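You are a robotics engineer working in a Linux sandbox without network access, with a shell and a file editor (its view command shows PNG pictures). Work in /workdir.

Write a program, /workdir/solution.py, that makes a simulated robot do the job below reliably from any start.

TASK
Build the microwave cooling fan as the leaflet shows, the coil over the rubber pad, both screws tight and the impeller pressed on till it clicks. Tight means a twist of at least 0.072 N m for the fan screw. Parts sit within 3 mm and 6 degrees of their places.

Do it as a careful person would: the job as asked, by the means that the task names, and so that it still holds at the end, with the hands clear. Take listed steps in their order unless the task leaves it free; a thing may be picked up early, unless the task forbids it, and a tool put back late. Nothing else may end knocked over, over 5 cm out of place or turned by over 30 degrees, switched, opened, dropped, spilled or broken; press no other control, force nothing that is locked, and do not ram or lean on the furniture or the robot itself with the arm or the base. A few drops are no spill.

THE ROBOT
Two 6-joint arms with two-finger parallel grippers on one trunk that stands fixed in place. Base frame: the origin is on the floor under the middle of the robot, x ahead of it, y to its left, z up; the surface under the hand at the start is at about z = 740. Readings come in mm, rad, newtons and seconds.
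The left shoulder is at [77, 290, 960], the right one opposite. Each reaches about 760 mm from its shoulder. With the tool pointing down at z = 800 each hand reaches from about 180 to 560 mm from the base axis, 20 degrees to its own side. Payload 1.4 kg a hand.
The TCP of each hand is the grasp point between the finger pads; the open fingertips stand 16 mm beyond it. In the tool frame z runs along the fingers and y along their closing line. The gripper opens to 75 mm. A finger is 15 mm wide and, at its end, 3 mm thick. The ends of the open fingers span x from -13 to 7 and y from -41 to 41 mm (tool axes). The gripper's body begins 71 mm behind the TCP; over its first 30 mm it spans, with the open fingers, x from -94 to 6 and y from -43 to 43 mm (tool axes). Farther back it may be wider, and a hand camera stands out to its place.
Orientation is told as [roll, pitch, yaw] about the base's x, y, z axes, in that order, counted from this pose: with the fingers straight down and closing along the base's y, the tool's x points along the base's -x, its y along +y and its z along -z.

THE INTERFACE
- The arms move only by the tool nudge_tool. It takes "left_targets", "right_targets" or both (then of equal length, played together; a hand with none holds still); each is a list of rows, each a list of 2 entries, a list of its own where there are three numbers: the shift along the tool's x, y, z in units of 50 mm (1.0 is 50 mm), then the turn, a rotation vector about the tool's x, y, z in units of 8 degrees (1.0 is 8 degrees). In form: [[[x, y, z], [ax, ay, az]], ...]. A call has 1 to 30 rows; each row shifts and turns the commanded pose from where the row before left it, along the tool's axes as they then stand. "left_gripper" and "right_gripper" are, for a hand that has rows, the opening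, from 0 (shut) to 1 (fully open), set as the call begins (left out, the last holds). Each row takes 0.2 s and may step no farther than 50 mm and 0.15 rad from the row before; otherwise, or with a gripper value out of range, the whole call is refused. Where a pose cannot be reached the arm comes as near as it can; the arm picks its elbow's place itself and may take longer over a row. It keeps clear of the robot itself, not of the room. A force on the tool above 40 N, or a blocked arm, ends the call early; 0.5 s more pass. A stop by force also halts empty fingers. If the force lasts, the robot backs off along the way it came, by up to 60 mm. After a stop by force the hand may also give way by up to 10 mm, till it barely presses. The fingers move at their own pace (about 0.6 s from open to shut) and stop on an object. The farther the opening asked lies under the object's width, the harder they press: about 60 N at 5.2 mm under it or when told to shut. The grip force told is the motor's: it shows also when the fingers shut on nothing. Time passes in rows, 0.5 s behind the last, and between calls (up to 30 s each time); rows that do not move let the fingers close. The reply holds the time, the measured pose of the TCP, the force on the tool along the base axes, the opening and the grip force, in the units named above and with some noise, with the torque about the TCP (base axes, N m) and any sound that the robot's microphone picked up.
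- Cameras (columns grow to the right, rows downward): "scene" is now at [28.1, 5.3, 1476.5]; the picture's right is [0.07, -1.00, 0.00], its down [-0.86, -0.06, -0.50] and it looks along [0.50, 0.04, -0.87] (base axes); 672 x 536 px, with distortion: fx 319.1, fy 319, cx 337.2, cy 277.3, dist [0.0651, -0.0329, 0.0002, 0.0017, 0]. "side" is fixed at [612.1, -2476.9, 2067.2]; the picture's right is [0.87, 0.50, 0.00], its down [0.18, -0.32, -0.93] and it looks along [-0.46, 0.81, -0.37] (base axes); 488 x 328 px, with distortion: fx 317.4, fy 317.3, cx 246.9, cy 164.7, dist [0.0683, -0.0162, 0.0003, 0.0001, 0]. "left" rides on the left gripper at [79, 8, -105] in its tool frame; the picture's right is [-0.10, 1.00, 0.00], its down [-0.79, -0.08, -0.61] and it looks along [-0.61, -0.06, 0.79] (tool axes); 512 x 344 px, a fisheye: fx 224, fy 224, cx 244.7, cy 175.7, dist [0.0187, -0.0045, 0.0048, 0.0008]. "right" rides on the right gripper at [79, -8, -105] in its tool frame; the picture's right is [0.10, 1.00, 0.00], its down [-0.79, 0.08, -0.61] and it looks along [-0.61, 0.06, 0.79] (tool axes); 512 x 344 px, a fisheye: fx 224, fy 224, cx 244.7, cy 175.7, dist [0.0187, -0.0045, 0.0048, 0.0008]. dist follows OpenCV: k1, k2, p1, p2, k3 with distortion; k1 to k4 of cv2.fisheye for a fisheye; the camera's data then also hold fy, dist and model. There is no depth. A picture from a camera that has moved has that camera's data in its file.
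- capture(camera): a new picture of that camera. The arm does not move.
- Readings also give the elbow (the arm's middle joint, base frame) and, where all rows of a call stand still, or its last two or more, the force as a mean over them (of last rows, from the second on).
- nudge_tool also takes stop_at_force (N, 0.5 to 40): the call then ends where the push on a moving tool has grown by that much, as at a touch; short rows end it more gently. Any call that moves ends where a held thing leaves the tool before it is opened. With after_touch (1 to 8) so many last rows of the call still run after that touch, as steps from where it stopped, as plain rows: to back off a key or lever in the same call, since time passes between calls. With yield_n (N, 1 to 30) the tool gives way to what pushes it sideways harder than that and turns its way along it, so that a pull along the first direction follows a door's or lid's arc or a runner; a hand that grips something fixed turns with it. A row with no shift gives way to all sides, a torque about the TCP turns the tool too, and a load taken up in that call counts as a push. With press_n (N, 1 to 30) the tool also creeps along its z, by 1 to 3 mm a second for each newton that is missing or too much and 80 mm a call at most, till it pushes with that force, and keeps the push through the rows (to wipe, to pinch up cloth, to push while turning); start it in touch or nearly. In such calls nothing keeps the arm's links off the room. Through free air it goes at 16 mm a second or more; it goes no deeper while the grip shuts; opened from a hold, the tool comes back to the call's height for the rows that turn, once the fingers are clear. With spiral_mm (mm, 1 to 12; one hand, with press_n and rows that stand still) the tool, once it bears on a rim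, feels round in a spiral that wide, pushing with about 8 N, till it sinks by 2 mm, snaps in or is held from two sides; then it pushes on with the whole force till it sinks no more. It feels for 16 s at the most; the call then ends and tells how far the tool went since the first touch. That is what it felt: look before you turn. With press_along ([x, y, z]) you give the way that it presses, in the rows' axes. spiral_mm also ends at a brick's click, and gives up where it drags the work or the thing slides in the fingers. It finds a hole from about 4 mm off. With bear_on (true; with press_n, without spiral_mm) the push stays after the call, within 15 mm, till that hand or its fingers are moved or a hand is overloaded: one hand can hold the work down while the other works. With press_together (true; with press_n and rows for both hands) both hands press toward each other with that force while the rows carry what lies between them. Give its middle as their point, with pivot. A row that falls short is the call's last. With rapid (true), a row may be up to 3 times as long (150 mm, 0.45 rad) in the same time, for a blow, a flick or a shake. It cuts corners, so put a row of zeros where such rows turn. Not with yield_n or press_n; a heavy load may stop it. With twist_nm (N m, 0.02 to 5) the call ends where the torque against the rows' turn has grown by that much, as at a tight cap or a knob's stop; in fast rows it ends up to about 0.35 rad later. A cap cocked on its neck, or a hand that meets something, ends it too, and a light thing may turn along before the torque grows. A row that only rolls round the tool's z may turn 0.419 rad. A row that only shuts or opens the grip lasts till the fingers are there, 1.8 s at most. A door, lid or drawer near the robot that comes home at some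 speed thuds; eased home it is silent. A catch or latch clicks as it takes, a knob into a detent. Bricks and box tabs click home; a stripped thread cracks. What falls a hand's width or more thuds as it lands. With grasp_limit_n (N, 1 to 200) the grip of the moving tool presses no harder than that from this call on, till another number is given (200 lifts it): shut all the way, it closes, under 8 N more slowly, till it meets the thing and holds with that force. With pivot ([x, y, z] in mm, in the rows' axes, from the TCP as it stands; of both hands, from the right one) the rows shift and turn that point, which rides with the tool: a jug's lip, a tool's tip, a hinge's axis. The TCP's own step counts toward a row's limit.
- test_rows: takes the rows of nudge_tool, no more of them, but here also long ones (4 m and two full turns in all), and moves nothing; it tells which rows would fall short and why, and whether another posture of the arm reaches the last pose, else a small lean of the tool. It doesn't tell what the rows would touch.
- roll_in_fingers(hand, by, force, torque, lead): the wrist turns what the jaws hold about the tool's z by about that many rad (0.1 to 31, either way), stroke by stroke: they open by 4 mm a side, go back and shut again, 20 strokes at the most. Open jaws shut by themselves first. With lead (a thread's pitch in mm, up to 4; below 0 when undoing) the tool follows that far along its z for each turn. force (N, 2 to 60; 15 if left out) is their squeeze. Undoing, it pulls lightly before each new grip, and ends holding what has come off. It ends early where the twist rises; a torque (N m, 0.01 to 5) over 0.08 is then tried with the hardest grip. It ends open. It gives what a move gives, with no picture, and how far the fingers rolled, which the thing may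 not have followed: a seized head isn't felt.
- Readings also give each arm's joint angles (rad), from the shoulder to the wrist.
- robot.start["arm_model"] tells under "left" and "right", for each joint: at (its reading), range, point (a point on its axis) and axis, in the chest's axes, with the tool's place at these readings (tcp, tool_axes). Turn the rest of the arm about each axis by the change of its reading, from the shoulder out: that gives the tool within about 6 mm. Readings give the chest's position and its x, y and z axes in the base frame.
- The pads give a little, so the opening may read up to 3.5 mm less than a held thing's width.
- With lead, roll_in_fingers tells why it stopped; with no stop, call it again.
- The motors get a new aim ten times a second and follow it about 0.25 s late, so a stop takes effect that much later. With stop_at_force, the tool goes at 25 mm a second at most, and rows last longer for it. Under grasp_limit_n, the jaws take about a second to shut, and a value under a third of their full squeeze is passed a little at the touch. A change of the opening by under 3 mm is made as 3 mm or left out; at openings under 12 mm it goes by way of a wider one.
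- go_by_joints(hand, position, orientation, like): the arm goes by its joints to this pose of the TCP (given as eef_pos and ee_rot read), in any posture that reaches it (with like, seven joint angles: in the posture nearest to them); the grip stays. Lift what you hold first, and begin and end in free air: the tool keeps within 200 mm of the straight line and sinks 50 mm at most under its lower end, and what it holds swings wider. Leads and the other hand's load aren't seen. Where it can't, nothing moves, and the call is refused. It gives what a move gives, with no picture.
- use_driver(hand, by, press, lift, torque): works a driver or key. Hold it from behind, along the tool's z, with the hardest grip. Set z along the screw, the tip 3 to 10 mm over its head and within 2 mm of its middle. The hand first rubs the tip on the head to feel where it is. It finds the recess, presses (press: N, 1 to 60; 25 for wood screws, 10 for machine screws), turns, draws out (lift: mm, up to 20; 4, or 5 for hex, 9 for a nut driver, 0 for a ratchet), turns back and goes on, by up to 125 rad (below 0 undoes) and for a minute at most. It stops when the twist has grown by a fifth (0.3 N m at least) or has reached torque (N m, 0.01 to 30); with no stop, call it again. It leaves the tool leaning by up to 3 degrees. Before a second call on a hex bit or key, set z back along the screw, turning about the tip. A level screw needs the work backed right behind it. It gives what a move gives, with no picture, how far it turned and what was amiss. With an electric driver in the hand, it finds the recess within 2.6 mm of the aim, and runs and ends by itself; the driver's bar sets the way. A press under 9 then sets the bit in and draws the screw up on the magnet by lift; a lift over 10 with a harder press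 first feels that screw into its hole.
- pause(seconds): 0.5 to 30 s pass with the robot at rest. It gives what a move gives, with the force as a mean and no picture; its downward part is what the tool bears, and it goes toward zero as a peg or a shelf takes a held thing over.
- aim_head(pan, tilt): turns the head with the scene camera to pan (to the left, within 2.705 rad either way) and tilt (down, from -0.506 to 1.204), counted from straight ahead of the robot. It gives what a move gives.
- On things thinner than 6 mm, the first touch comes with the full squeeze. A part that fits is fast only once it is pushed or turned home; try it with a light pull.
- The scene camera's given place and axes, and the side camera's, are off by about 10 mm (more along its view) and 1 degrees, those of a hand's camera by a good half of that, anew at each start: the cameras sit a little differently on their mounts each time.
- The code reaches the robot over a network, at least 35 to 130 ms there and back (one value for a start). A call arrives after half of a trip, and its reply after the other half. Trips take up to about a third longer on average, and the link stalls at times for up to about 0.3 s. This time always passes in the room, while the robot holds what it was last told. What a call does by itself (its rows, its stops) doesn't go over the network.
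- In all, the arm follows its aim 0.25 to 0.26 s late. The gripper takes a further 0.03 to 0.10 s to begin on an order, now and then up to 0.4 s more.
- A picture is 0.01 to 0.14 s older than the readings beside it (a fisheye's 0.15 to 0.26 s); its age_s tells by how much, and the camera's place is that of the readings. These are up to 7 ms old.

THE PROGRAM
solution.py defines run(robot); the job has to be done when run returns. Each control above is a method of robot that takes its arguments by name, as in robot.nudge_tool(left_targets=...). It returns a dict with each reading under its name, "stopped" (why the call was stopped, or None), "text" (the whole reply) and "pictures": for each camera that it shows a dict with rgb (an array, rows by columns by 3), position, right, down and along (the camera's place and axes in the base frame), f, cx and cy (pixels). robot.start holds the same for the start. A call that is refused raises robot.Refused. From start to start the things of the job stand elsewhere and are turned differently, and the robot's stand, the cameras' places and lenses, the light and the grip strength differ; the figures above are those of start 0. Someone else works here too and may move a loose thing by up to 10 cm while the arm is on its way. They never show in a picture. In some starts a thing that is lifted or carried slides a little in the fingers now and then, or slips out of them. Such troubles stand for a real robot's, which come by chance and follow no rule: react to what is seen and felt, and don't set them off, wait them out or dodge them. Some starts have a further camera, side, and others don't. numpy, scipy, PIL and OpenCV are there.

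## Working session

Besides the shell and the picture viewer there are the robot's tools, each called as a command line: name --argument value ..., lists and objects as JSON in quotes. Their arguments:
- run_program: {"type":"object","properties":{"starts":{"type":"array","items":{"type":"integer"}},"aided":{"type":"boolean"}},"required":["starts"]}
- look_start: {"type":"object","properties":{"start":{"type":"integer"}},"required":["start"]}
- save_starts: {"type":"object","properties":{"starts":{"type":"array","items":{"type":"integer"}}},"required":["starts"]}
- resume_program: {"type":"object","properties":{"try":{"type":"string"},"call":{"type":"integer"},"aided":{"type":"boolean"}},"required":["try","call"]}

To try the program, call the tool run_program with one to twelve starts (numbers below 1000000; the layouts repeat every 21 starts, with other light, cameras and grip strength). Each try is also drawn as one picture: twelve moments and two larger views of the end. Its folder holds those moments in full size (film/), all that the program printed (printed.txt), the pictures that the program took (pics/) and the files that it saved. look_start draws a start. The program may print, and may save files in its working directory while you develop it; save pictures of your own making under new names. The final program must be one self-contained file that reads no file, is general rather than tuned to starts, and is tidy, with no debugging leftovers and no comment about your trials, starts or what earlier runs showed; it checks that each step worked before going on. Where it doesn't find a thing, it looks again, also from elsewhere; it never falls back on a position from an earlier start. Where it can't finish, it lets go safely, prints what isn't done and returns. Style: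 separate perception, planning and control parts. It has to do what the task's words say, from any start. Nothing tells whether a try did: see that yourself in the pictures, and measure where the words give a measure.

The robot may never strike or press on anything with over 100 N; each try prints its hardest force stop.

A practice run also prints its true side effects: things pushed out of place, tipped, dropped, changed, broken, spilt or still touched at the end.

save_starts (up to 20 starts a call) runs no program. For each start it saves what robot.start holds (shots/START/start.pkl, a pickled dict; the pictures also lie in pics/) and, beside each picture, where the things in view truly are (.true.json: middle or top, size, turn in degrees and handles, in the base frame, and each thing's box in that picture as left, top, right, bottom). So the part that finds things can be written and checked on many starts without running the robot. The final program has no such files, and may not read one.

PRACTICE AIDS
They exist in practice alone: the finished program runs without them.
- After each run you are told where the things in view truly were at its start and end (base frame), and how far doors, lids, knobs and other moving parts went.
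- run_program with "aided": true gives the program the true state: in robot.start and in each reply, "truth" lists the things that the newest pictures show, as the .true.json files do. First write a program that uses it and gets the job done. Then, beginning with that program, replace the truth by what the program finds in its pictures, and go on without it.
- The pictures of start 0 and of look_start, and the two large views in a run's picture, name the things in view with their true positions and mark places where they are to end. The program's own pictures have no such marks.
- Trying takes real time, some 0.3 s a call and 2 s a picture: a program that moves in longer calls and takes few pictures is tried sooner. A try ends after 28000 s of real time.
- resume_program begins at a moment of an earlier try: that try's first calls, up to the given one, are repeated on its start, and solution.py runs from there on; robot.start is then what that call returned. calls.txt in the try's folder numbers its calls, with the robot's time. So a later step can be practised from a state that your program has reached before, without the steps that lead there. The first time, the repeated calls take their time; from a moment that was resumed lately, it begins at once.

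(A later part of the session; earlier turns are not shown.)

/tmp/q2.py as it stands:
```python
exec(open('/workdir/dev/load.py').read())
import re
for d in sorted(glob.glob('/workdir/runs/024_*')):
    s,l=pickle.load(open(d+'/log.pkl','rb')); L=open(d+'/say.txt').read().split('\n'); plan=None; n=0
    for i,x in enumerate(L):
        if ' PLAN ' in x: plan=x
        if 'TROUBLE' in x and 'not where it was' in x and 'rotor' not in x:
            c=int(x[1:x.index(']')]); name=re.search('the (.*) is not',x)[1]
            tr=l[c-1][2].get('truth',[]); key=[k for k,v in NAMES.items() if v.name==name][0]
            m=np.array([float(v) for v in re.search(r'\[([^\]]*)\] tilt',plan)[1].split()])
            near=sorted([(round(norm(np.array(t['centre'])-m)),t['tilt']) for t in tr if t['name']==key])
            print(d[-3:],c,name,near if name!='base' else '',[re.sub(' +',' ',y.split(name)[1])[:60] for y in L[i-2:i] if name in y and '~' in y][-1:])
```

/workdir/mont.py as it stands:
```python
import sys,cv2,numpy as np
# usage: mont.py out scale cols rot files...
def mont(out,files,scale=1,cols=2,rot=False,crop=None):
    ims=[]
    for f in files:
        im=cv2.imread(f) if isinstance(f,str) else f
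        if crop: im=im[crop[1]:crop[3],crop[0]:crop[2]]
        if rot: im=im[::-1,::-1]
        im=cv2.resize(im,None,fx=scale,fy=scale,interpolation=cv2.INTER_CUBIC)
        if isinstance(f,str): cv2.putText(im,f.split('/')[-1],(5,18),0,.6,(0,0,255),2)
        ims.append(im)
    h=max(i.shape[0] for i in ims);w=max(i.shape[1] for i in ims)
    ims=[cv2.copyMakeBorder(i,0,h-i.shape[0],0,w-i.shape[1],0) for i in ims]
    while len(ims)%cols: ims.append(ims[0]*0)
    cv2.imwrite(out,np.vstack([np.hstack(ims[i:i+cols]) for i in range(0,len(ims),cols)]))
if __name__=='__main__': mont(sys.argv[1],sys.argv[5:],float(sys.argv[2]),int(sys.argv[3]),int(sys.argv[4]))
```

```bash
cd /workdir; cat src/45_bench.py
```

```text
# ======================================================================
# Perception: what stands where
# ======================================================================

class Bench:
    """What is known of the bench: the base with what is built on it, the loose parts and all else."""

    SEARCH_ORDER = (STATOR, IMPELLER, BLUE_BRIDGE, ROTOR, FLAT_BRIDGE, COLLAR, SPACER, GROMMET, SCREW)
    LANDMARKS = (BLUE_BRIDGE, FLAT_BRIDGE, COLLAR, SPACER, GROMMET)
    LEAST_SCORE = 0.1

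    def __init__(self):
        self.base = None
        self.built = []
        self.loose = []
        self.vacated = []
        self.clutter = np.zeros(BENCH.size, np.float32)
        self.bare = np.zeros(BENCH.size, bool)

    @property
    def assembly(self):
        return [self.base] + [Thing(thing.part, self.base.frame @ thing.frame) for thing in self.built]

    @property
    def things(self):
        return self.assembly + self.loose

    @property
    def top(self):
        """How high the assembly stands over the table."""
        return max(apply(thing.frame, thing.part.shape.points)[:, 2].max() for thing in self.assembly) - TABLE_Z

    def relief(self, without=None, lenient=False):
        """What the hands must clear. Lenient: whatever unknown lies close round the thing left out is taken as low."""
        clutter = self.clutter.copy()
        if lenient:
            clutter[(norm(BENCH.centres() - without.middle[:2]) < without.radius + 25) & (clutter < TABLE_Z + 33)] = 0
        return Relief([thing for thing in self.things if thing is not without], clutter, without)

    def foreseen(self, part):
        """The bench as it will be when the last part of this kind is due."""
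        due = max(index for index, slot in enumerate(LEAFLET) if slot.part is part)
        later = copy.copy(self)
        later.built = [Thing(slot.part, slot.frame) for slot in LEAFLET[:due]]
        later.loose = [thing for thing in self.loose if any(slot.part is thing.part for slot in LEAFLET[due:])]
        return later

    def entry(self, slot):
        """Where a part's origin meets its guide as that truly stands, in the base's frame."""
        point = apply(slot.frame, (slot.entry - slot.seat) * UP)
        for thing, its_slot in zip(self.built, LEAFLET):
            if thing.part is slot.guide:
                return apply(thing.frame @ inverse(its_slot.frame), point)
        return point

    def missing(self, part):
        """How many parts of this kind are neither built in nor known on the bench."""
        return sum(slot.part is part for slot in LEAFLET) - sum(thing.part is part for thing in self.things)

    def sight(self, picture, thing, held=None):
        """A thing in a picture, with the hand and whatever else may hide it."""
        camera = picture.camera
        screens = [(Hand.shape(round(picture.opening)), picture.tool)]
        way = thing.middle - camera[:3, 3]
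        for other in self.things + [held] * (held is not None):
            offset = other.middle - camera[:3, 3]
            aside = norm(offset - way * np.clip(offset @ way / (way @ way), 0, 1))
            if aside < thing.radius + other.radius and (other.part is not thing.part or norm(offset - way) > 8):
                screens.append((other.part.shape, other.frame))
        return Sight(picture, thing.part.shape, camera, screens)

    def best_sights(self, pictures, thing, count):
        """The sights that show most of a thing, and from nearest."""
        distances = [norm(picture.camera[:3, 3] - thing.middle) for picture in pictures]
        sights = [(self.sight(picture, thing), d) for picture, d in zip(pictures, distances) if d < 560]
        shown = np.array([len(sight.edges(thing.frame)[0]) for sight, _ in sights])
        merits = shown / np.array([d for _, d in sights]) ** 2
        return [sights[i][0] for i in np.argsort(-merits)[:count] if shown[i] > max(0.5 * shown.max(), 12)]

    def find_base(self, pictures):
        """Finds the base wherever it stands. Returns its sightings, by which the arms may be calibrated."""
        half_turn = np.arange(0, np.pi, 0.1)
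        rough = search(BASE, BASE.rest, pictures, [p.clear for p in pictures], BENCH, 1, half_turn[::3])[0][1]
        former, near, fits = self.base, Chart.around(rough[:3, 3], 145), []
        self.base = Thing(BASE, rough)
        for sight in self.best_sights(pictures, self.base, 9):
            frame = search(BASE, BASE.rest, [sight.picture], [sight.picture.clear], near, 1, half_turn)[0][1]
            way = unit(frame[:3, 3] - sight.camera[:3, 3])
            steps = np.vstack([lattice(2.5, 8, 8, 0) + depth * way for depth in (-20, 0, 20)])
            fit = max((locate([sight], frame @ turn(2, flip), steps, spread(10, 0.06), turn(2, [-0.05, 0, 0.05]),
                              (6, 5, 4, 3, 2, 2, 1.5, 1.5)) for flip in (0, np.pi)), key=lambda fit: fit.quality)
            if fit.quality > 0.6:
                fits.append((sight, fit))
        if not fits:
            self.base = former
            raise Failed("the fan's base is not to be seen")
        best = max(fits, key=lambda pair: pair[1].quality * np.sqrt(pair[1].count))[1].frame
        self.base.frame = planar(*best[:2, 3], heading(best))
        return [Sighting(sight.picture, self.base, inverse(sight.camera) @ fit.frame, fit.covariance)
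                for sight, fit in fits if abs(wrap(heading(fit.frame) - heading(best))) < 0.5]

    def refine(self, pictures, reach):
        """Calibrates the arms by the base and by the small flat parts, each sought this far from its place."""
        sightings = []
        for sight in self.best_sights(pictures, self.base, 20):
            fit = locate([sight], self.base.frame, lattice(2, reach, reach, 0), spread(8, 0.04), reaches=(5, 4, 3, 2, 1.5, 1.5))
            if fit.quality > 0.58:
                sightings.append(Sighting(sight.picture, self.base, inverse(sight.camera) @ fit.frame, 1.5 * fit.covariance))
        for thing in [thing for thing in self.loose if thing.part in self.LANDMARKS]:
            for sight in self.best_sights(pictures, thing, 7):
                fit = locate([sight], thing.frame, lattice(1.5, 5, 5, 0), spread((4, 4, 0.1), (1e-3, 1e-3, 0.05)))
                way = inverse(fit.frame) @ sight.camera[:, 3]
                covariance = spread(0.003 * norm(way), 1.0)
                covariance[:3, :3] += 0.01 * np.outer(way[:3], way[:3])
                if fit.quality > 0.5:
                    sightings.append(Sighting(sight.picture, thing, inverse(sight.camera) @ fit.frame, covariance))
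        if sightings:
            calibrate(sightings)

    def find(self, part, pictures, chart=BENCH, rests=None, ignored=()):
        """Adds those of the missing parts of a kind that the pictures show."""
        masks = [picture.beside([*self.things, *ignored]) for picture in pictures]
        rated = []
        for rest in rests or [part.rest]:
            for score, frame in search(part, rest, pictures, masks, chart, self.missing(part) + 5):
                thing = Thing(part, frame)
                sights = self.best_sights(pictures, thing, 4) if score > self.LEAST_SCORE else []
                if sights:
                    quality = self.settle(thing, sights)
                    misled = sum(gone.part is part and norm(gone.middle - thing.middle) < 15 for gone in self.vacated)
                    rated.append((0.5 * score + quality - 0.02 * misled, thing))
                    DBG.append((part.name,score,quality,thing)) #DBG
        for merit, thing in sorted(rated, key=lambda pair: -pair[0]):
            if merit > 0.58 and self.missing(part) and all(norm(thing.middle - other.middle) > 9 for other in self.things):
                self.loose.append(thing)

    @staticmethod
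    def settle(thing, sights):
        """Fits a thing that lies on the table to its sights. Returns how well they show it, each by itself."""
        if thing.part is SCREW:
            shines = sorted(locate_screw([sight], thing, 5)[1] for sight in sights)
            thing.frame = locate_screw(sights, thing, 6)[0]
            return 0.38 + 0.02 * min(shines[-2:][0] + 5, 0)
        tilt, swing = 0.12 if thing.part is STATOR else 1e-3, 4 / thing.radius * (thing.part.period > 0)
        turns = thing.swung(np.unique(np.array([-0.7, 0, 0.7]) * swing))
        doubt = spread((3, 3, 0.5 + 30 * tilt), (tilt, tilt, swing + 1e-3), thing.upright)
        steps = lattice(2, 8, 8, 4) + 2 * UP if thing.part is STATOR else lattice(1.5, 5, 5, 0)
        thing.frame = locate(sights, thing.frame, steps, doubt, turns, (4, 3, 3, 2, 2, 1.5)).frame
        return np.mean([fit_pose([sight], thing.frame, spread(1.5, 1e-3), (3, 2, 1.5)).quality for sight in sights])

    def survey(self, pictures):
        """Finds the missing parts, and maps what else stands about."""
        for part in self.SEARCH_ORDER:
            if self.missing(part):
                self.find(part, pictures)
        self.clutter, self.bare = map_clutter(pictures, self.things)

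    def remove(self, thing):
        """Notes that a loose thing is no longer where it was."""
        self.loose.remove(thing)
        self.vacated.append(Thing(thing.part, thing.frame))
        self.bare |= norm(BENCH.centres() - thing.middle[:2]) < thing.radius + 6

    def resight(self, thing, picture, reach):
        """A loose thing's pose by a close picture, sought this far from where it was; or None if it is not there."""
        sight, large = self.sight(picture, thing), thing.radius > 20
        if thing.part is SCREW:
            frame, shine = locate_screw([sight], thing, reach, HEADINGS if reach > 5 else np.arange(-2, 3) * 0.15)
            seen('resight screw', sight, Fit(frame,0,shine/60,0), thing.frame) #DBG
            return frame if shine > 9 else None
        tilt = 0.05 if thing.part is STATOR else 0.012 if large else 1e-3
        swing = 0.1 * (thing.part.period > 0)
        doubt = spread((4, 4, 3 if large else 0.5), (tilt, tilt, swing + 1e-3), thing.upright)
        turns = thing.swung(np.unique(swing * lattice(0.5, reach / 8 + 0.5)))
        fit = locate([sight], thing.frame, lattice(1 + (reach > 12), reach, reach, 0), doubt, turns)
        seen('resight '+thing.part.name, sight, fit, thing.frame, 'colour %.2f'%colour_shown(sight, Thing(thing.part, fit.frame))) #DBG
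        likeness = 0.2 if thing.part is FLAT_BRIDGE else colour_shown(sight, Thing(thing.part, fit.frame))
        if fit.quality + 0.6 * likeness < 0.57:
            return None
        point = thing.part.grips[0].point
        sunk = (apply(thing.frame, point) - apply(fit.frame, point))[2]
        return along_ray(fit.frame, picture.camera[:3, 3], sunk * (thing.part is not STATOR), point)

    def follow(self, thing, picture, reaches=(4,)):
        """Betters a loose thing's pose, seeking it ever farther. Returns whether it is there."""
        for reach in reaches:
            frame = self.resight(thing, picture, reach)
            if frame is not None:
                thing.frame = frame
                return True
        return False

    def sight_base(self, picture, held=None):
        """The base's pose as this picture shows it, with the arm's error at that posture; or None."""
        sight = self.sight(picture, self.base, held)
        fit = locate([sight], self.base.frame, lattice(1.5, 6, 6, 0), spread(4, 0.02), reaches=(5, 4, 3, 2, 2, 1.5, 1.5))
        seen('base', sight, fit, self.base.frame) #DBG
        if fit.quality < 0.42 or fit.count < 40:
            return None
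        self.base.frame = planar(*fit.frame[:2, 3], heading(fit.frame))
        return fit.frame

    def sight_built(self, picture, base, thing, held=None):
        """Follows a built part within its play. Returns how much of the part's colour shows."""
        frame = base @ thing.frame
        sight = self.sight(picture, Thing(thing.part, frame), held)
        play = spread((0.3, 0.3, 0.1), (1e-3, 1e-3, 1e-3 + 0.02 * thing.part.keyed))
        fit = fit_pose([sight], frame, play, (3, 2, 2, 1.5, 1.5))
        colour = colour_shown(sight, Thing(thing.part, fit.frame))
        seen('built '+thing.part.name, sight, fit, frame, 'colour %.2f'%colour) #DBG
        if fit.quality > 0.5:
            thing.frame = inverse(base) @ fit.frame
        return colour

    def shows_last_built(self, picture):
        """Whether a picture shows the colour of the part last put in; None if it does not show the base."""
        base = self.sight_base(picture)
        return None if base is None else bool(self.sight_built(picture, base, self.built[-1]) > 0.05)


def colour_shown(sight, thing):
    """How much of a thing's visible skin has one of its colours."""
    picture, shape = sight.picture, thing.part.shape
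    points = shape.skin[::1 + len(shape.skin) // 1500]
    points = points[~shape.hides(apply(inverse(thing.frame), sight.camera[:3, 3]), points, -1.1)]
    pixels = picture.project(apply(inverse(sight.camera) @ thing.frame, points))
    columns, rows = np.rint(pixels[picture.inside(pixels)]).astype(int).T
    shares = np.maximum.reduce([picture.share(patch.colour) for patch in thing.part.patches])[rows, columns]
    clear = picture.clear[rows, columns]
    return (shares * clear / 255).sum() / (clear.sum() + 5)


@dataclass(eq=False)
class Load:
    """A part in a hand, with its pose in the tool's frame and the pose from which it was taken up."""

    part: Part
    grip: Grip
    in_hand: np.ndarray
    origin: np.ndarray

    @property
    def least_opening(self):
        """An opening under which the pads cannot be holding the part."""
        return max(1.8, 0.7 * self.grip.width - 4)

    def at(self, tool):
        return Thing(self.part, tool @ self.in_hand)

    @property
    def points(self):
        skin = self.part.shape.skin
        return apply(self.in_hand, skin[::1 + len(skin) // 400])

    def resight(self, picture):
        """Follows the part where it has slid or swung between the pads. Its distance is not taken from the picture."""
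        camera, down = picture.arm.calibration.mount, unit(-picture.tool[2, :3] * (1, 0, 1))
        sight = Sight(picture, self.part.shape, camera, [(Hand.shape(round(picture.opening, 1)), np.eye(4))])
        pivot = pose(self.in_hand[:3, :3].T @ np.c_[np.cross((0, 1, 0), down), (0, 1, 0), down], self.grip.point)
        swing = 0.008 if self.part.shape.ball[1] < 11 else 0.04
        doubt = spread((0.4, 0.2, 1.2), (0.008, swing, 0.008), pivot)
        ray = np.r_[unit(apply(inverse(self.in_hand), camera[:3, 3]) - self.grip.point), 0, 0, 0]
        loose = doubt + 4 * np.outer(ray, ray)
        swings = pivot @ turn(1, np.arange(-2, 3) * 1.7 * swing) @ inverse(pivot)
        fit = fit_pose([sight], self.in_hand, loose, (3, 2, 2, 1.5, 1.5))
        slid = locate([sight], self.in_hand, np.arange(-2, 9)[:, None] * down, loose, swings)
        best = slid if slid.quality > max(fit.quality + 0.15, 0.5) else fit
        twist, weights = to_twist(inverse(self.in_hand) @ best.frame), np.linalg.solve(doubt, ray)
        before = self.in_hand #DBG
        self.in_hand = self.in_hand @ from_twist(twist - ray * (weights @ twist) / (weights @ ray))
        seen('held '+self.part.name, sight, replace(best,frame=self.in_hand), before, 'slid' if best is slid else '', self.in_hand[:3,3]) #DBG

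    def tip_is_hidden(self, picture):
        """Whether the blue bridge shows in the place of a held screw's tip, which is then in the hole."""
        points = apply(inverse(picture.arm.calibration.mount) @ self.in_hand, np.arange(1.0, 3.6, 0.5)[:, None] * UP)
        columns, rows = np.rint(picture.project(points)).astype(int).T
        say('    tip blue', picture.share(BLUE)[rows, columns]) #DBG
        return picture.share(BLUE)[rows, columns].mean() > 80

    def settle_screw(self, picture):
        """Finds how a screw has skewed as the pads took its head. The bare table must lie behind it."""
        tool, head = picture.tool, shift(*self.grip.point)
        across = unit(np.cross((0, 1, 0), self.in_hand[:3, 2]))
        axes = head @ pose(self.in_hand[:3, :3].T @ np.c_[across, np.cross(self.in_hand[:3, 2], across), self.in_hand[:3, 2]])
        leans, slides = lattice(0.04, 0.33, 0), lattice(0.4, 1.3, 0.5, 2.1)
        frames = [tool @ self.in_hand @ axes @ from_twist(np.r_[0, 0, 0, lean, 0]) @ inverse(axes) for lean in leans]
        penalties = (norm(leans / 0.15) ** 2)[:, None] + norm(slides / (0.8, 0.4, 1.2)) ** 2
        sight = Sight(picture, SCREW.shape, picture.camera)
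        frame, shine = locate_steel([sight], frames, slides @ (tool @ self.in_hand @ axes)[:3, :3].T, 0.3 * penalties)
        seen('settled screw', sight, Fit(frame,0,shine/60,0), tool @ self.in_hand, 'lean', rotation_vector((inverse(tool@self.in_hand@axes)@frame@axes)[:3,:3])) #DBG
        self.in_hand = inverse(tool) @ frame
```

```bash
cd /workdir; cat dev/sl.sh dev/m.py dev/load.py dev/ed.py; ls runs | tail -15; ls runs/025_242 | head -40
```

```text
#!/bin/bash
# sl.sh RUN FROM TO [grep -v pattern]: log between two patterns
awk -v a="$2" -v b="$3" '$0~a{p=1} p{print} p&&b!=""&&$0~b{exit}' runs/$1/say.txt | grep -v "${4:-^  ~}" | sed 's/  */ /g' | cut -c1-${W:-140}
import sys,glob,cv2
sys.path.insert(0,'/workdir')
from mont import mont
# m.py COLS SCALE start:call[-call][/tag] ... (run from env R)
import os,pickle
R=os.environ.get('R','024'); ims=[]
for a in sys.argv[3:]:
    s,c=a.split(':'); c=[int(x) for x in c.split('-')]
    for f in sorted(glob.glob(f'/workdir/runs/{R}_start{s}/seen/*.jpg')):
        if c[0]<=int(os.path.basename(f)[:4])<=c[-1]: ims.append(cv2.imread(f))
mont('/workdir/v/a.png',ims,float(sys.argv[2]),int(sys.argv[1]))
import runpy,sys
exec(open('/workdir/solution.py').read())
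if 'Recorder' not in globals(): exec(open('/workdir/dev/rec.py').read())
exec(open('/workdir/dev/tools.py').read())
def rundir(run): return f'/workdir/runs/{run}' if _os.path.isdir(f'/workdir/runs/{run}') else glob.glob(f'/workdir/runs/{run}*')[0]
def runlog(run): return pickle.load(open(rundir(run)+'/log.pkl','rb'))
def ck(run,name): return restore(None,rundir(run)+f'/ck_{name}.pkl')
import re
def sub(path, old, new, count=1):
    s=open(path).read()
    assert s.count(old)>=1, (path, old[:60])
    assert count!=1 or s.count(old)==1, ('many', path, old[:60])
    open(path,'w').write(s.replace(old,new))
024_start218
024_start219
024_start220
024_start226
025_start233
025_start235
025_start237
025_start238
025_start242
025_start243
025_start244
025_start245
025_start246
025_start248
025_start249ls: cannot access 'runs/025_242': No such file or directory
```

```bash
cd /workdir; W=200 dev/sl.sh 025_start242 "PLAN rotor" "TROUBLE" | head -70; cat src/24_parts.py
```

```text
[188] PLAN rotor left cost 0.9 [213.61 308.57 781.03] tilt 0.20 0.20 J6 -0.9 -1.6 bend 2.35 1.77 grip 6
 land [192] [-0.82 -0.18 0.98] bend 2.34
 [193] in hand error [-0.71 -0.7 0.86]
 [194] closed 4.8 50.5 N [-13.36 0. 71.51]
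 [195] lifted 4.8 50.7 N 
 [197] look: off entry [ 0.05 -4.19 64.37] turn [-9. 12. -1.] open 4.8 
 land [198] [-3.59 -3.6 16.71] bend 1.74
 land [200] [-2.44 -2.24 5.04] bend 1.75
 land [202] [-1.61 -1.07 4.99] bend 1.75
 [203] look: off entry [-1.02 -3.69 10.25] turn [-42. -4. -7.] open 4.8 
 wrist [204] left [ 0. -16. -117.] short [ -0. -17.5 -2.1] lead [-5. 25. 20.] creep [-1.9 -0.8 -0.8] rest [2. 2. 3.]
 wrist [205] left [ 0. -17. -83.] short [ -0. -17. -2.9] lead [-5. 22. 19.] creep [ 2.7 0.1 -0.1] rest [4. 3. 4.]
 wrist [206] left [ 0. -14. -71.] short [ -0. -14.7 -6.4] lead [-5. 19. 18.] creep [-2.9 -0.4 -0.4] rest [0. 3. 4.]
 [207] trim miss 4.48 probe 0.0 dip depth -9.6 [ -4.16 -17.53]
 [208] rub depth -9.1 [ -5.17 -22.53]
 [209] look: off entry [ -5.11 -23.58 9.46] turn [-78. 132. 257.] open 4.8 
 land [211] [ -8. -12.89 9.01] bend 1.74
 land [213] [-4.09 -6.25 5.07] bend 1.74
 land [215] [-3.24 -5.16 5.26] bend 1.74
 [217] look: off entry [-4.42 -9.88 10.19] turn [-76. 29. -7.] open 4.8 
 wrist [218] left [ 0. -47. -98.] short [ -0. -38.1 -3. ] lead [-9. 13. 17.] creep [0.7 0. 1.6] rest [5. 3. 5.]
 wrist [219] left [ 0. -38. -41.] short [ -0. -38.5 -1.2] lead [-9. 10. 16.] creep [ 0.1 -0.3 -0.8] rest [4. 3. 2.]
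 wrist [220] left [ 0. -38. -27.] short [ -0. -37.3 1.8] lead [-9. 7. 15.] creep [-0.3 0. 0.5] rest [3. 4. 3.]
 [221] trim miss 8.72 probe 0.0 dip depth -8.3 [ -7.13 -22.73]
 [222] rub depth -7.9 [ -8.06 -25.66]
 [223] look: off entry [ -8.36 -26.8 8.67] turn [-115. 132. 171.] open 4.8 
 land [225] [ -9.34 -15.48 7.72] bend 1.74
 land [227] [-5.64 -8.87 5.74] bend 1.74
 land [229] [-3.48 -6.62 4.07] bend 1.74
 [231] look: off entry [ -4.43 -11.44 10.26] turn [-79. 44. -10.] open 4.8 
 wrist [232] left [ 0. -60. -79.] short [ -0. -48.2 0.9] lead [-13. 2. 16.] creep [1.6 0.7 0.2] rest [4. 4. 3.]
 wrist [233] left [ 0. -48. -25.] short [ -0. -47.5 -0.7] lead [-13. -1. 16.] creep [-0.6 -0.4 -0.2] rest [2. 3. 2.]
 wrist [234] left [ 0. -47. -17.] short [ -0. -46.4 -0.9] lead [-13. -4. 16.] creep [ 0.1 -0.1 0.4] rest [2. 4. 3.]
 [235] trim miss 10.76 probe 1.3 dip depth -8.3 [ -7.24 -23.62]
 [236] rub depth -7.9 [ -8.42 -25.79]
 [237] look: off entry [ -8.63 -24.86 8.15] turn [-98. 110. 126.] open 4.8 
 land [239] [ -8.78 -15.63 7.31] bend 1.74
 land [241] [ -6.23 -10.07 6.62] bend 1.74
 land [243] [-3.93 -6.4 3.95] bend 1.73
 [245] look: off entry [ -5.62 -11.8 10.27] turn [-83. 43. -8.] open 4.8 
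 wrist [246] left [ 0. -52. -88.] short [ -0. -31.3 -2.2] lead [-17. -9. 15.] creep [0.4 0.6 1.1] rest [2. 4. 2.]
 wrist [247] left [ 0. -31. -17.] short [ -0. -31.2 2.4] lead [-17. -12. 15.] creep [-0. 0. -0.2] rest [2. 3. 1.]
 wrist [248] left [ 0. -31. -13.] short [ -0. -30.4 2.7] lead [-17. -15. 16.] creep [ 0. -0. 0.6] rest [2. 3. 1.]
 [249] trim miss 7.10 probe -1.3 dip depth -7.0 [ -7.44 -22.04]
 [250] rub depth -6.9 [ -8. -23.58]
 [251] look: off entry [ -8.51 -23.73 6.89] turn [-95. 121. 127.] open 4.8 
 land [253] [ -9.1 -14.82 5.67] bend 1.74
 land [255] [ -6.6 -10.08 4.99] bend 1.74
 land [257] [-4. -6.76 2.25] bend 1.73
 [259] look: off entry [ -5.57 -11.56 8.58] turn [-85. 46. -5.] open 4.8 
 wrist [260] left [ 0. -67. -85.] short [ -0. -57.1 -3.5] lead [-21. -20. 16.] creep [0. 0.9 0.5] rest [ 2. 3. -0.]
 wrist [261] left [ 0. -58. -31.] short [ -0. -55.8 3.7] lead [-21. -23. 15.] creep [-1.2 0.3 -0.6] rest [ 1. 2. -1.]
 wrist [262] left [ 0. -56. -19.] short [ -0. -55.2 1.5] lead [-21. -26. 16.] creep [ 0.8 0. -0.8] rest [ 3. 1. -0.]
 [263] trim miss 12.69 probe 2.4 dip depth -6.6 [ -7.4 -20.44]
 [264] rub depth -6.0 [ -9.07 -25.6 ]
 [265] look: off entry [ -9.09 -26.5 6.78] turn [-130. 142. 148.] open 4.8 
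 land [267] [ -6.74 -10.4 3.83] bend 1.74
 land [269] [-4.52 -6.63 2.63] bend 1.74
 land [271] [-2.76 -3.42 2.31] bend 1.73
 [272] look: off entry [-3.04 -7.32 6.4 ] turn [-50. 26. -8.] open 4.8 
 wrist [273] left [ 0. -25. -36.] short [ -0. -22.2 2.7] lead [-24. -32. 16.] creep [ 0.4 -0.5 -0.8] rest [2. 1. 1.]
 wrist [274] left [ 0. -21. -17.] short [ -0. -21.3 -1.7] lead [-24. -34. 17.] creep [-0.4 -0.1 -0.4] rest [2. 2. 2.]
 wrist [275] left [ 0. -21. -16.] short [ -0. -21.6 0.7] lead [-24. -37. 16.] creep [ 1. 1.2 -0.2] rest [2. 2. 3.]
 [276] trim miss 4.83 probe -2.4 dip depth -6.1 [ -4.97 -13.8 ]
 [277] rub depth -5.6 [ -6.27 -18.39]
 [278] look: off entry [ -7.35 -18.01 6.03] turn [-82. 95. 85.] open 4.8 
 land [280] [ -7.71 -10.42 4.05] bend 1.75
 land [282] [-4.38 -6.95 1.69] bend 1.74
 land [284] [-2.1 -0.61 1.42] bend 1.73
 [285] look: off entry [-1.46 -3.31 4.99] turn [-41. 17. -3.] open 4.8 

POST_X = 22.5
MOTOR_Y = -2.7
POST_TOP = 72.0
PLATE_TOP = 12.0
SHANK = 13.0
SCREW_HEAD = 4.6


def base_shape():
    shape = Shape(spacing=4.0).block(list(itertools.product((-69.2, 69.2), (-56.8, 56.8), (0, PLATE_TOP))))
    shape.rectangle((-69.2, 69.2), (-56.8, 56.8), PLATE_TOP, rounding=3)
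    shape.rectangle((-35.3, 35.3), (-50.9, -38.6), PLATE_TOP)
    shape.box((-11.7, 11.7), (24.7, 40.0), (PLATE_TOP, 33.3))
    for x in (-POST_X, POST_X):
        shape.cylinder(x, MOTOR_Y, (PLATE_TOP, POST_TOP), 3.95, hole=1.9)
    return shape


def ring_shape(radius, hole):
    return Shape(1.5).cylinder(0, 0, (0.5, 9.75), radius, hole)


def bridge_shape(hole):
    shape = Shape().block(list(itertools.product((-29.5, 29.5), (-9, 9), (0, 8))))
    for z in (0, 8):
        shape.rectangle((-30.5, 30.5), (-9, 9), z, rounding=5.2)
        for quarter, (x, y) in enumerate(((1, 1), (-1, 1), (-1, -1), (1, -1))):
            shape.circle(25.3 * x, 3.8 * y, z, 5.2, arc=(quarter * np.pi / 2, (quarter + 1) * np.pi / 2))
    return shape.circle(-POST_X, 0, 8, hole).circle(POST_X, 0, 8, hole)


def rotor_shape():
    shape = Shape().circle(0, 0, 81.5, 2.2).circle(0, 0, 41, 12.4)
    for zs, radius in (((0, 13), 3), ((13, 21), 6.3), ((21, 40), 13.4), ((41, 48.5), 6.25), ((48.5, 80.6), 3.05)):
        shape.cylinder(0, 0, zs, radius)
    return shape


def stator_shape():
    shape = Shape(2.5).box((-29.5, 29.5), (-20.5, 18.3), (0, 20), rounding=1).circle(0, 0, 20, 14.6)
    for side in (-1, 1):
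        shape.circle(side * POST_X, 0, 20, 4.4)
        shape.box(sorted((side * 19.2, side * 29.5)), (18.3, 42.3), (2, 18))
        shape.box(sorted((side * 16.8, side * 19.2)), (19.3, 48.8), (-4.8, 24.8))
        shape.line((side * 6.3, 25, 24.3), (side * 6.3, 42, 24.3))
    return shape.block(list(itertools.product((-16.8, 16.8), (21.3, 46.8), (-3, 24))))


def screw_shape():
    return Shape(1.2).cylinder(0, 0, (0, SHANK), 2.2).cylinder(0, 0, (SHANK, SHANK + SCREW_HEAD), 4.3)


def impeller_shape():
    shape = Shape(3.0).cylinder(0, 0, (0, 26), 11.3)
    radii, angles, heights = np.array([(11.3, -0.61, 3.3), (29.4, -0.51, 3.3), (48.1, -0.40, 3.3), (52.2, -0.16, 6.6),
                                       (52.2, 0.21, 11.8), (48.4, 0.45, 15.1), (29.4, 0.40, 15.1), (11.3, 0.35, 15.1)]).T
    for blade in np.arange(5) * 0.4 * np.pi:
        outline = np.c_[radii * np.cos(angles + blade), radii * np.sin(angles + blade), heights]
        shape.line(*outline).block(np.vstack([outline - 1.5 * UP, outline - 2.0 * UP]))
    return shape


@dataclass(frozen=True)
class Grip:
    """Where the pads meet a part. The closing line is its x or y axis (0, 1), or any way across a round part.

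    To merely bring the part nearer, a grip may be taken the other way round even if it is for one way only,
    and the line may be askew by the swivel: the part turns as the fingers shut.
    """

    point: tuple
    width: float
    axis: int = None
    cost: float = 0.0
    swivel: float = 0.0
    one_way: bool = False

    def squared(self, in_hand):
        """The part's pose in the tool's frame once the pads have centred it and squared it up."""
        axes, closing = in_hand[:3, :3], np.array([0.0, 1.0, 0.0])
        across = unit(closing - axes[1, 2] * axes[:, 2]) if self.axis is None else axes[:, self.axis]
        squaring = unit(np.cross(across * np.sign(across[1]), closing)) * np.arccos(min(abs(across[1]), 1))
        point = apply(in_hand, self.point)
        return pose(rotation(squaring), point * (1, 0, 1)) @ shift(*-point) @ in_hand


@dataclass(frozen=True)
class Colour:
    """Ranges of brightness, redness and blueness, counted from the bare table's."""

    brightness: tuple = (-9, 9)
    redness: tuple = (-9, 9)
    blueness: tuple = (-9, 9)


BARE = Colour((-0.45, 0.3), (-0.05, 0.06), (-0.07, 0.055))
STEEL = Colour((-0.5, 9), (-0.18, 0), (0.12, 0.32))
IRON = Colour((-1.4, 0), (-0.18, 0.02), (0.08, 0.35))
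GREY = Colour((-1.6, 9), (-0.16, 0.04), (0.04, 0.3))
CREAM = Colour((0.1, 9), (-0.16, 0), (0.05, 0.19))
BLACK = Colour((-9, -0.95), (-0.2, 0.15), (-0.1, 0.4))
BLUE = Colour(blueness=(0.33, 9))
RED = Colour(redness=(0.33, 9), blueness=(-0.15, 9))
WOOD = Colour((-0.8, 0.4), (0.08, 0.3), (-0.45, -0.1))
YELLOW = Colour(blueness=(-9, -0.3))


@dataclass(frozen=True)
class Patch:
    """A part's colour as seen from above, at which height it shows, and over which range of the part's y."""

    colour: Colour
    height: float
    ys: tuple = (-99, 99)


@dataclass(eq=False)
class Part:
    """A kind of part. Its origin is the middle of its underside, where it meets its guide."""

    name: str
    shape: Shape
    patches: tuple
    grips: tuple = ()
    period: float = 0.0
    mass: float = 0.01
    soft: bool = False
    rest: np.ndarray = field(default_factory=lambda: np.eye(4))

    @property
    def keyed(self):
        """Whether it has to be turned the right way to fit."""
        return self.period >= np.pi


BRIDGE_GRIPS = (Grip((0, 0, 4), 18, axis=1, swivel=0.6), Grip((0, 0, 4), 61, axis=0, cost=0.5))
RING_GRIPS = (Grip((0, 0, 5), 14),)

BASE = Part("base", base_shape(), (Patch(STEEL, PLATE_TOP),), period=2 * np.pi)
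GROMMET = Part("grommet", ring_shape(8.9, 4.4), (Patch(BLACK, 6),), (Grip((0, 0, 5), 18),), soft=True)
SPACER = Part("spacer", ring_shape(6.8, 4.55), (Patch(YELLOW, 6),), RING_GRIPS)
COLLAR = Part("collar", ring_shape(6.9, 3.5), (Patch(RED, 6),), RING_GRIPS)
FLAT_BRIDGE = Part("flat bridge", bridge_shape(4.5).circle(0, 0, 8, 5.6).circle(0, 0, 8, 3.4), (Patch(STEEL, 7),),
                   BRIDGE_GRIPS, np.pi, 0.03)
BLUE_BRIDGE = Part("blue bridge", bridge_shape(2.9).cylinder(0, 0, (8, 12), 7.8, hole=3.2), (Patch(BLUE, 7),),
                   BRIDGE_GRIPS, np.pi, 0.03)
ROTOR = Part("rotor", rotor_shape(), (Patch(GREY, 28), Patch(GREY, 37)), (Grip((0, 0, 60), 6),), mass=0.08)
STATOR = Part("stator", stator_shape(), (Patch(IRON, 20, (-21, 18)), Patch(YELLOW, 27, (23, 45))),
              (Grip((0, 7, 11), 59, axis=0), Grip((0, 13.2, 11), 67.3, axis=1, cost=2.0)), 2 * np.pi, 0.3,
              rest=shift(0, 0, 2.8) @ turn(0, 0.135))
SCREW = Part("screw", screw_shape(), (Patch(GREY, 4),), (Grip((0, 0, 16.5), 8.6, axis=1, swivel=1.5, one_way=True),),
             rest=shift(0, 0, 3.6) @ turn(1, 1.38) @ shift(0, 0, -9))
IMPELLER = Part("impeller", impeller_shape(), (Patch(CREAM, 10),), (Grip((0, 0, 23), 22.6),), 0.4 * np.pi, 0.03)


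@dataclass(frozen=True)
class Slot:
    """A part's place: what guides it in, its x on the base, its height where it meets the guide and when home."""

    part: Part
    guide: Part
    x: float
    entry: float
    seat: float

    @property
    def frame(self):
        return shift(self.x, MOTOR_Y, self.seat)


def on_both_posts(part, guide, entry, seat):
    return [Slot(part, guide, x, entry, seat) for x in (-POST_X, POST_X)]


SHAFT_TOP = 99.3
BRIDGE_TOP = 76.0
SCREW_HOME = 61.6
THREAD_PITCH = 0.8
LEAFLET = [
    *on_both_posts(GROMMET, BASE, POST_TOP, 12),
    Slot(FLAT_BRIDGE, BASE, 0, POST_TOP, 22),
    *on_both_posts(SPACER, BASE, POST_TOP, 30),
    Slot(ROTOR, FLAT_BRIDGE, 0, 30, 17.8),
    Slot(STATOR, BASE, 0, POST_TOP, 39),
    *on_both_posts(SPACER, BASE, POST_TOP, 58),
    Slot(BLUE_BRIDGE, ROTOR, 0, SHAFT_TOP, 68),
    *on_both_posts(SCREW, BLUE_BRIDGE, BRIDGE_TOP, 66),
    Slot(COLLAR, ROTOR, 0, SHAFT_TOP, 80),
    Slot(IMPELLER, ROTOR, 0, SHAFT_TOP, 90),
]


@dataclass(eq=False)
class Thing:
    """One part, where it is thought to be."""

    part: Part
    frame: np.ndarray

    @property
    def middle(self):
        return apply(self.frame, self.part.shape.ball[0])

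    @property
    def radius(self):
        return self.part.shape.ball[1]

    @property
    def upright(self):
        """A frame in the thing, at its middle, with the axes of the room."""
        return pose(self.frame[:3, :3].T, self.part.shape.ball[0])

    def swung(self, angles):
        """Twists of the thing about the vertical through its middle."""
        return self.upright @ turn(2, angles) @ inverse(self.upright)
```

```bash
cd /workdir; cat dev/rec.py | head -90; cat dev/q2.py; python dev/q2.py 025_start242 left 196 209 | cut -c1-200 | head -50
```

```text
import pickle as _pickle, zlib as _zlib, os as _os, time as _time
np.set_printoptions(precision=2,suppress=True,linewidth=170)
class Recorder:
    def __init__(s,robot): s._r=robot; s.start=robot.start; s.Refused=robot.Refused; s.log=[]; s.first=0; s.truth=robot.start.get('truth'); s.all=[]; s.note()
    def note(s):
        for t in s.truth or []:
            s.all=[o for o in s.all if o['name']!=t['name'] or norm(np.array(o['centre'])-t['centre'])>6]+[t]
    def __getattr__(s,name):
        def call(**k):
            r=getattr(s._r,name)(**k); s.log.append((name,k,{a:b for a,b in r.items() if a not in('pictures',)}))
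            extra=[l for l in r['text'].split('\n') if l and 'joints allow' not in l and not l.startswith(('left_','right_','chest','head','t:','truth','The truth'))]
            extra=[l for l in extra if not l.startswith("stops so far")]
            if extra and name!="capture": say('    >>',now(),name,' | '.join(extra)[:330])
            if r.get('t',0)>CAP[0]: CAP[0]=1e9; raise RuntimeError('time cap')
            if r.get('truth'): s.truth=r['truth']; s.note()
            return r
        return call
    def save(s): _pickle.dump((s.start,s.log),open('log.pkl','wb'))
def true_things(truth,name):
    truth=truth['things'] if isinstance(truth,dict) else truth
    return [planar(*t['centre'][:2],np.radians(t['yaw'])) for t in truth if t['name']==name]
_out=[]
def say(*a):
    if not _out: _out.append(open('say.txt','w'))
    print(*a,file=_out[0],flush=True)
PARTS={p.name:p for p in list(globals().values()) if isinstance(p,Part)}
class _P(_pickle.Pickler):
    def persistent_id(s,o):
        if isinstance(o,Recorder): return 'robot'
        if isinstance(o,type) and globals().get(o.__name__) is o and o.__module__==Recorder.__module__: return o.__name__
        if 'PARTS' in globals() and isinstance(o,Part): return 'part:'+o.name
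        if isinstance(o,np.ndarray) and o.dtype==np.uint8 and o.ndim==3 and o.size>3e5:
            h='%08x%08x'%(_zlib.crc32(o.tobytes()),_zlib.adler32(o.tobytes())); p=f'/workdir/store/{h}.npy'
            if not _os.path.exists(p): np.save(p,o)
            return 'rgb:'+h
    def reducer_override(s,o):
        if type(o).__module__==Recorder.__module__ and not isinstance(o,type) and hasattr(o,'__dict__') and not callable(o):
            return _copyreg._reconstructor,(type(o),object,None),{k:v for k,v in vars(o).items() if k not in('tones','clear','skin','ball','reply','heard')}|({'heard':''} if hasattr(o,'heard') else {})
        return NotImplemented
import copyreg as _copyreg
def checkpoint(robot,name,state):
    _P(open(f'ck_{name}.pkl','wb')).dump(state); say('CHECKPOINT',name,'call',robot.first+len(robot.log),'t',max([r.get('t',0) for _,_,r in robot.log[-9:]]+[0]),'cpu %.0f'%_time.process_time())
def restore(robot,path):
    class U(_pickle.Unpickler):
        def persistent_load(s,i): return robot if i=='robot' else np.load(f'/workdir/store/{i[4:]}.npy') if i.startswith('rgb:') else PARTS[i[5:]] if i.startswith('part:') else globals()[i]
    return U(open(path,'rb')).load()

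import os as _os
def claim():
    for i in range(99):
        try: _os.mkdir(f'/workdir/claims/{i}'); return i
        except FileExistsError: pass

DBG=[]; SEEN=[]; ROBOT=[]
def now(): return '[%d]'%(ROBOT[0].first+len(ROBOT[0].log)) if ROBOT else ''
def seen(tag,sight,fit,before,*more):
    if not ROBOT: return
    d=fit.frame[:3,3]-before[:3,3]; r=rotation_vector(fit.frame[:3,:3]@before[:3,:3].T)
    say('  ~',now(),tag,'q%.2f n%d'%(fit.quality,fit.count),'d',d.round(1),(r*1e3).round().astype(int),*more)
    im=draw([(sight,fit.frame)],size=300,pad=14); cv2.putText(im,now()+tag,(2,12),0,.42,(0,0,255),1); _os.makedirs('seen',exist_ok=True); SEEN.append(tag); n='seen/%04d_%03d'%(ROBOT[0].first+len(ROBOT[0].log),len(SEEN)); cv2.imwrite(n+'.jpg',im); _P(open(n+'.pkl','wb')).dump((tag,sight,fit,before))
def draw(items,scale=4,pad=12,size=None,gamma=.7,flip=True):
    """items: (sight, frame)"""
    pts=[s.edges(M)[1:] for s,M in items]; rgb=items[0][0].picture.rgb
    A=np.vstack([p for p,_ in pts]+[np.empty((0,2))])
    if not len(A): A=np.array([[0,0],[512,344]])
    lo=np.maximum(A.min(0)-pad,0).astype(int); hi=np.minimum(A.max(0)+pad,[512,344]).astype(int)
    if size: scale=size/(hi-lo).max()
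    im=cv2.resize((255*(rgb[lo[1]:hi[1],lo[0]:hi[0],::-1]/255.)**gamma).astype(np.uint8),None,fx=scale,fy=scale,interpolation=cv2.INTER_CUBIC)
    for (px,n),col in zip(pts,[(0,255,0),(255,0,255),(255,255,0),(0,0,255)]*9):
        for p,m in zip((px-lo+.5)*scale-.5,n):
            t=np.array([m[1],-m[0]])*1.5; cv2.line(im,tuple(np.rint((p-t)*8).astype(int)),tuple(np.rint((p+t)*8).astype(int)),col,1,cv2.LINE_AA,3)
    return np.ascontiguousarray(im[::-1,::-1]) if flip else im

NAMES={'rubber grommet':GROMMET,'brass spacer':SPACER,'thrust collar':COLLAR,'flat bearing bridge':FLAT_BRIDGE,'blue bearing bridge':BLUE_BRIDGE,'fan rotor':ROTOR,'fan stator':STATOR,'fan impeller':IMPELLER,'fan screw':SCREW,'fan base':BASE}
def report(robot,reach=75):
    """true poses, in the base's frame, of what is near the base"""
    B=[t for t in robot.truth or [] if t['name']=='fan base']
    if not B: return say('   truth: no base in view')
    F=inverse(planar(*B[0]['centre'][:2],np.radians(B[0]['yaw']))); out=[]
    for t in robot.truth:
        p=apply(F,t['centre'])
        if norm(p[:2])<reach and t is not B[0]: out.append('%s(%.0f %.0f %.0f y%d t%d)'%(t['name'].split()[-1],*p,(t['yaw']-B[0]['yaw']+180)%360-180,t['tilt']))
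    say('   truth: base',B[0]['centre'],B[0]['yaw'],B[0]['tilt'],*out)
def screws(robot,z=790): return ' '.join('(z%d y%d t%d)'%(t['centre'][2]-740,t['yaw'],t['tilt']) for t in robot.truth or [] if t['name']=='fan screw' and t['centre'][2]>z)
SQUEEZES=[14,20,20]
CAP=[1900]
exec(open('/workdir/dev/load.py').read())
run,side,a,b=sys.argv[1],sys.argv[2],int(sys.argv[3]),int(sys.argv[4])
st,log=runlog(run)
K=Kinematics(side,st)
def P(r): return pose(Rotation.from_euler('xyz',r[side+'_ee_rot']).as_matrix(),r[side+'_eef_pos'])@TOOL_DOWN
aim=P(st)
for i,(n,k,r) in enumerate(log):
    rows=[]
    if n=='go_by_joints' and k['hand']==side: aim=pose(Rotation.from_euler('xyz',k['orientation']).as_matrix(),k['position'])@TOOL_DOWN
    if n=='nudge_tool' and side+'_targets' in k:
        for s,t in k[side+'_targets']:
            aim=aim@from_twist(np.r_[np.array(s)*50,np.array(t)*np.radians(8)]); rows.append(K.solve(aim))
        if r['stopped']: aim=P(r)
        if a<=i+1<=b:
            q=K.refine(K.own_angles(np.array(r[side+'_joint angles'])[K.REAL_JOINTS]),P(r))
            print(i+1,len(rows),'bend %.2f'%K.bend(q),'q',(q[1:4]*1e3).round(),'last',((rows[-1]-q)*1e3).round()[:4],'prev',((rows[max(-len(rows),-2)]-q)*1e3).round()[:4],'z',r[side+'_eef_pos'][2],'F',r[side+'_ft_force'],'|' if 'joints allow' in r['text'] else '', 'OOR' if 'out of reach' in r['text'] else '')
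196 14 bend 1.61 q [ 291. 1849. 1005.] last [ 1. -6.  0. -2.] prev [-13.  17. -22.  21.] z 903.9 F [-0.8, -0.7, -0.8] | 
198 10 bend 1.74 q [ 340. 1977.  812.] last [  2.  24.  20. -62.] prev [  2.  46.  37. -85.] z 860.2 F [-1.8, 2.1, 6.6] | 
199 5 bend 1.72 q [ 337. 1958.  837.] last [-0. -8.  6. -6.] prev [ -0. -34. -16.  18.] z 865.6 F [0.9, -0.7, -1.0] | 
200 7 bend 1.75 q [ 366. 1991.  776.] last [  2.  10.   8. -35.] prev [ 12.  33.  25. -58.] z 848.8 F [-1.0, 0.9, 4.4] | 
201 5 bend 1.74 q [ 364. 1984.  789.] last [-0. -7. -3.  4.] prev [ -0. -33. -26.  27.] z 851.2 F [0.3, 0.4, -1.8] | 
202 6 bend 1.75 q [ 371. 1989.  777.] last [ -1.  17.  12. -45.] prev [ 10.  40.  29. -69.] z 848.5 F [0.8, 0.3, 5.5] | 
204 8 bend 1.75 q [ 370. 1988.  787.] last [  0.   3.   1. -15.] prev [  0.   3.   1. -15.] z 849.1 F [-1.3, -0.7, 1.9] | 
205 7 bend 1.75 q [ 370. 1988.  795.] last [  0.   4.   2. -14.] prev [  0.   4.   2. -14.] z 848.9 F [-1.4, -0.2, 2.7] | 
206 7 bend 1.75 q [ 370. 1987.  801.] last [ -0.   5.   3. -13.] prev [ -0.   5.   3. -13.] z 848.9 F [-1.1, 0.1, 2.0] | 
207 5 bend 1.74 q [ 403. 1976.  798.] last [ 3. 67. 26. -4.] prev [ 3. 67. 26. -4.] z 845.7 F [-2.2, 1.6, 13.0] | 
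208 16 bend 1.73 q [ 412. 1975.  790.] last [ 3. 58. 27.  4.] prev [ -0.  58.  15. -58.] z 845.0 F [-1.8, 0.9, 11.1] | 
```

```bash
cd /workdir; rm -f v/a.png; ls runs/025_start242/pics | sed -n 60,100p | tr '\n' ' '; grep -n "CHECKPOINT" -A1 -B1 runs/025_start242/say.txt | cut -c1-260 | tail -12; R=025 python dev/m.py 6 0.7 242:197-209
```

```text
071_right.png 075_right.json 075_right.png 078_right.json 078_right.png 080_right.json 080_right.png 083_right.json 083_right.png 087_right.json 087_right.png 090_right.json 090_right.png 094_left.json 094_left.png 096_left.json 096_left.png 102_left.json 102_left.png 107_left.json 107_left.png 109_left.json 109_left.png 115_left.json 115_left.png 117_left.json 117_left.png 121_left.json 121_left.png 124_left.json 124_left.png 126_left.json 126_left.png 130_left.json 130_left.png 135_left.json 135_left.png 137_left.json 137_left.png 142_left.json 142_left.png 102-[144] PLAN spacer left  cost 0.6 [456.    78.26 745.43] tilt 0.00 0.00 J6 1.4 -1.5 bend 1.14 1.84 grip 14
--
129-   truth: base [341.0, 111.0, 776.0] 7.0 0 grommet(22 -2 17 y78 t0) spacer(-22 -2 35 y-39 t0) grommet(-23 -2 17 y-139 t0) bridge(-0 -2 26 y179 t0)
130:CHECKPOINT 4 call 166 t 293.6 cpu 23
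131-[166] PLAN spacer left  cost 0.7 [529.68 119.21 745.05] tilt 0.20 0.20 J6 0.9 1.6 bend 0.74 1.69 grip 14
--
159-   truth: base [341.0, 111.0, 776.0] 7.0 0 grommet(22 -3 17 y78 t0) spacer(-22 -2 35 y-39 t0) grommet(-22 -2 17 y-138 t0) spacer(22 -3 35 y-50 t0) bridge(-0 -2 26 y179 t0)
160:CHECKPOINT 5 call 188 t 324.5 cpu 24
161-[188] PLAN rotor left  cost 0.9 [213.61 308.57 781.03] tilt 0.20 0.20 J6 -0.9 -1.6 bend 2.35 1.77 grip 6
--
344-   truth: base [341.0, 111.0, 776.0] 7.0 0 grommet(23 -3 17 y77 t0) spacer(-22 -1 35 y-45 t0) grommet(-22 -1 17 y-137 t0) spacer(23 -2 35 y-46 t0) bridge(1 -2 26 y179 t0)
345:CHECKPOINT end call 372 t 665.4 cpu 31
```

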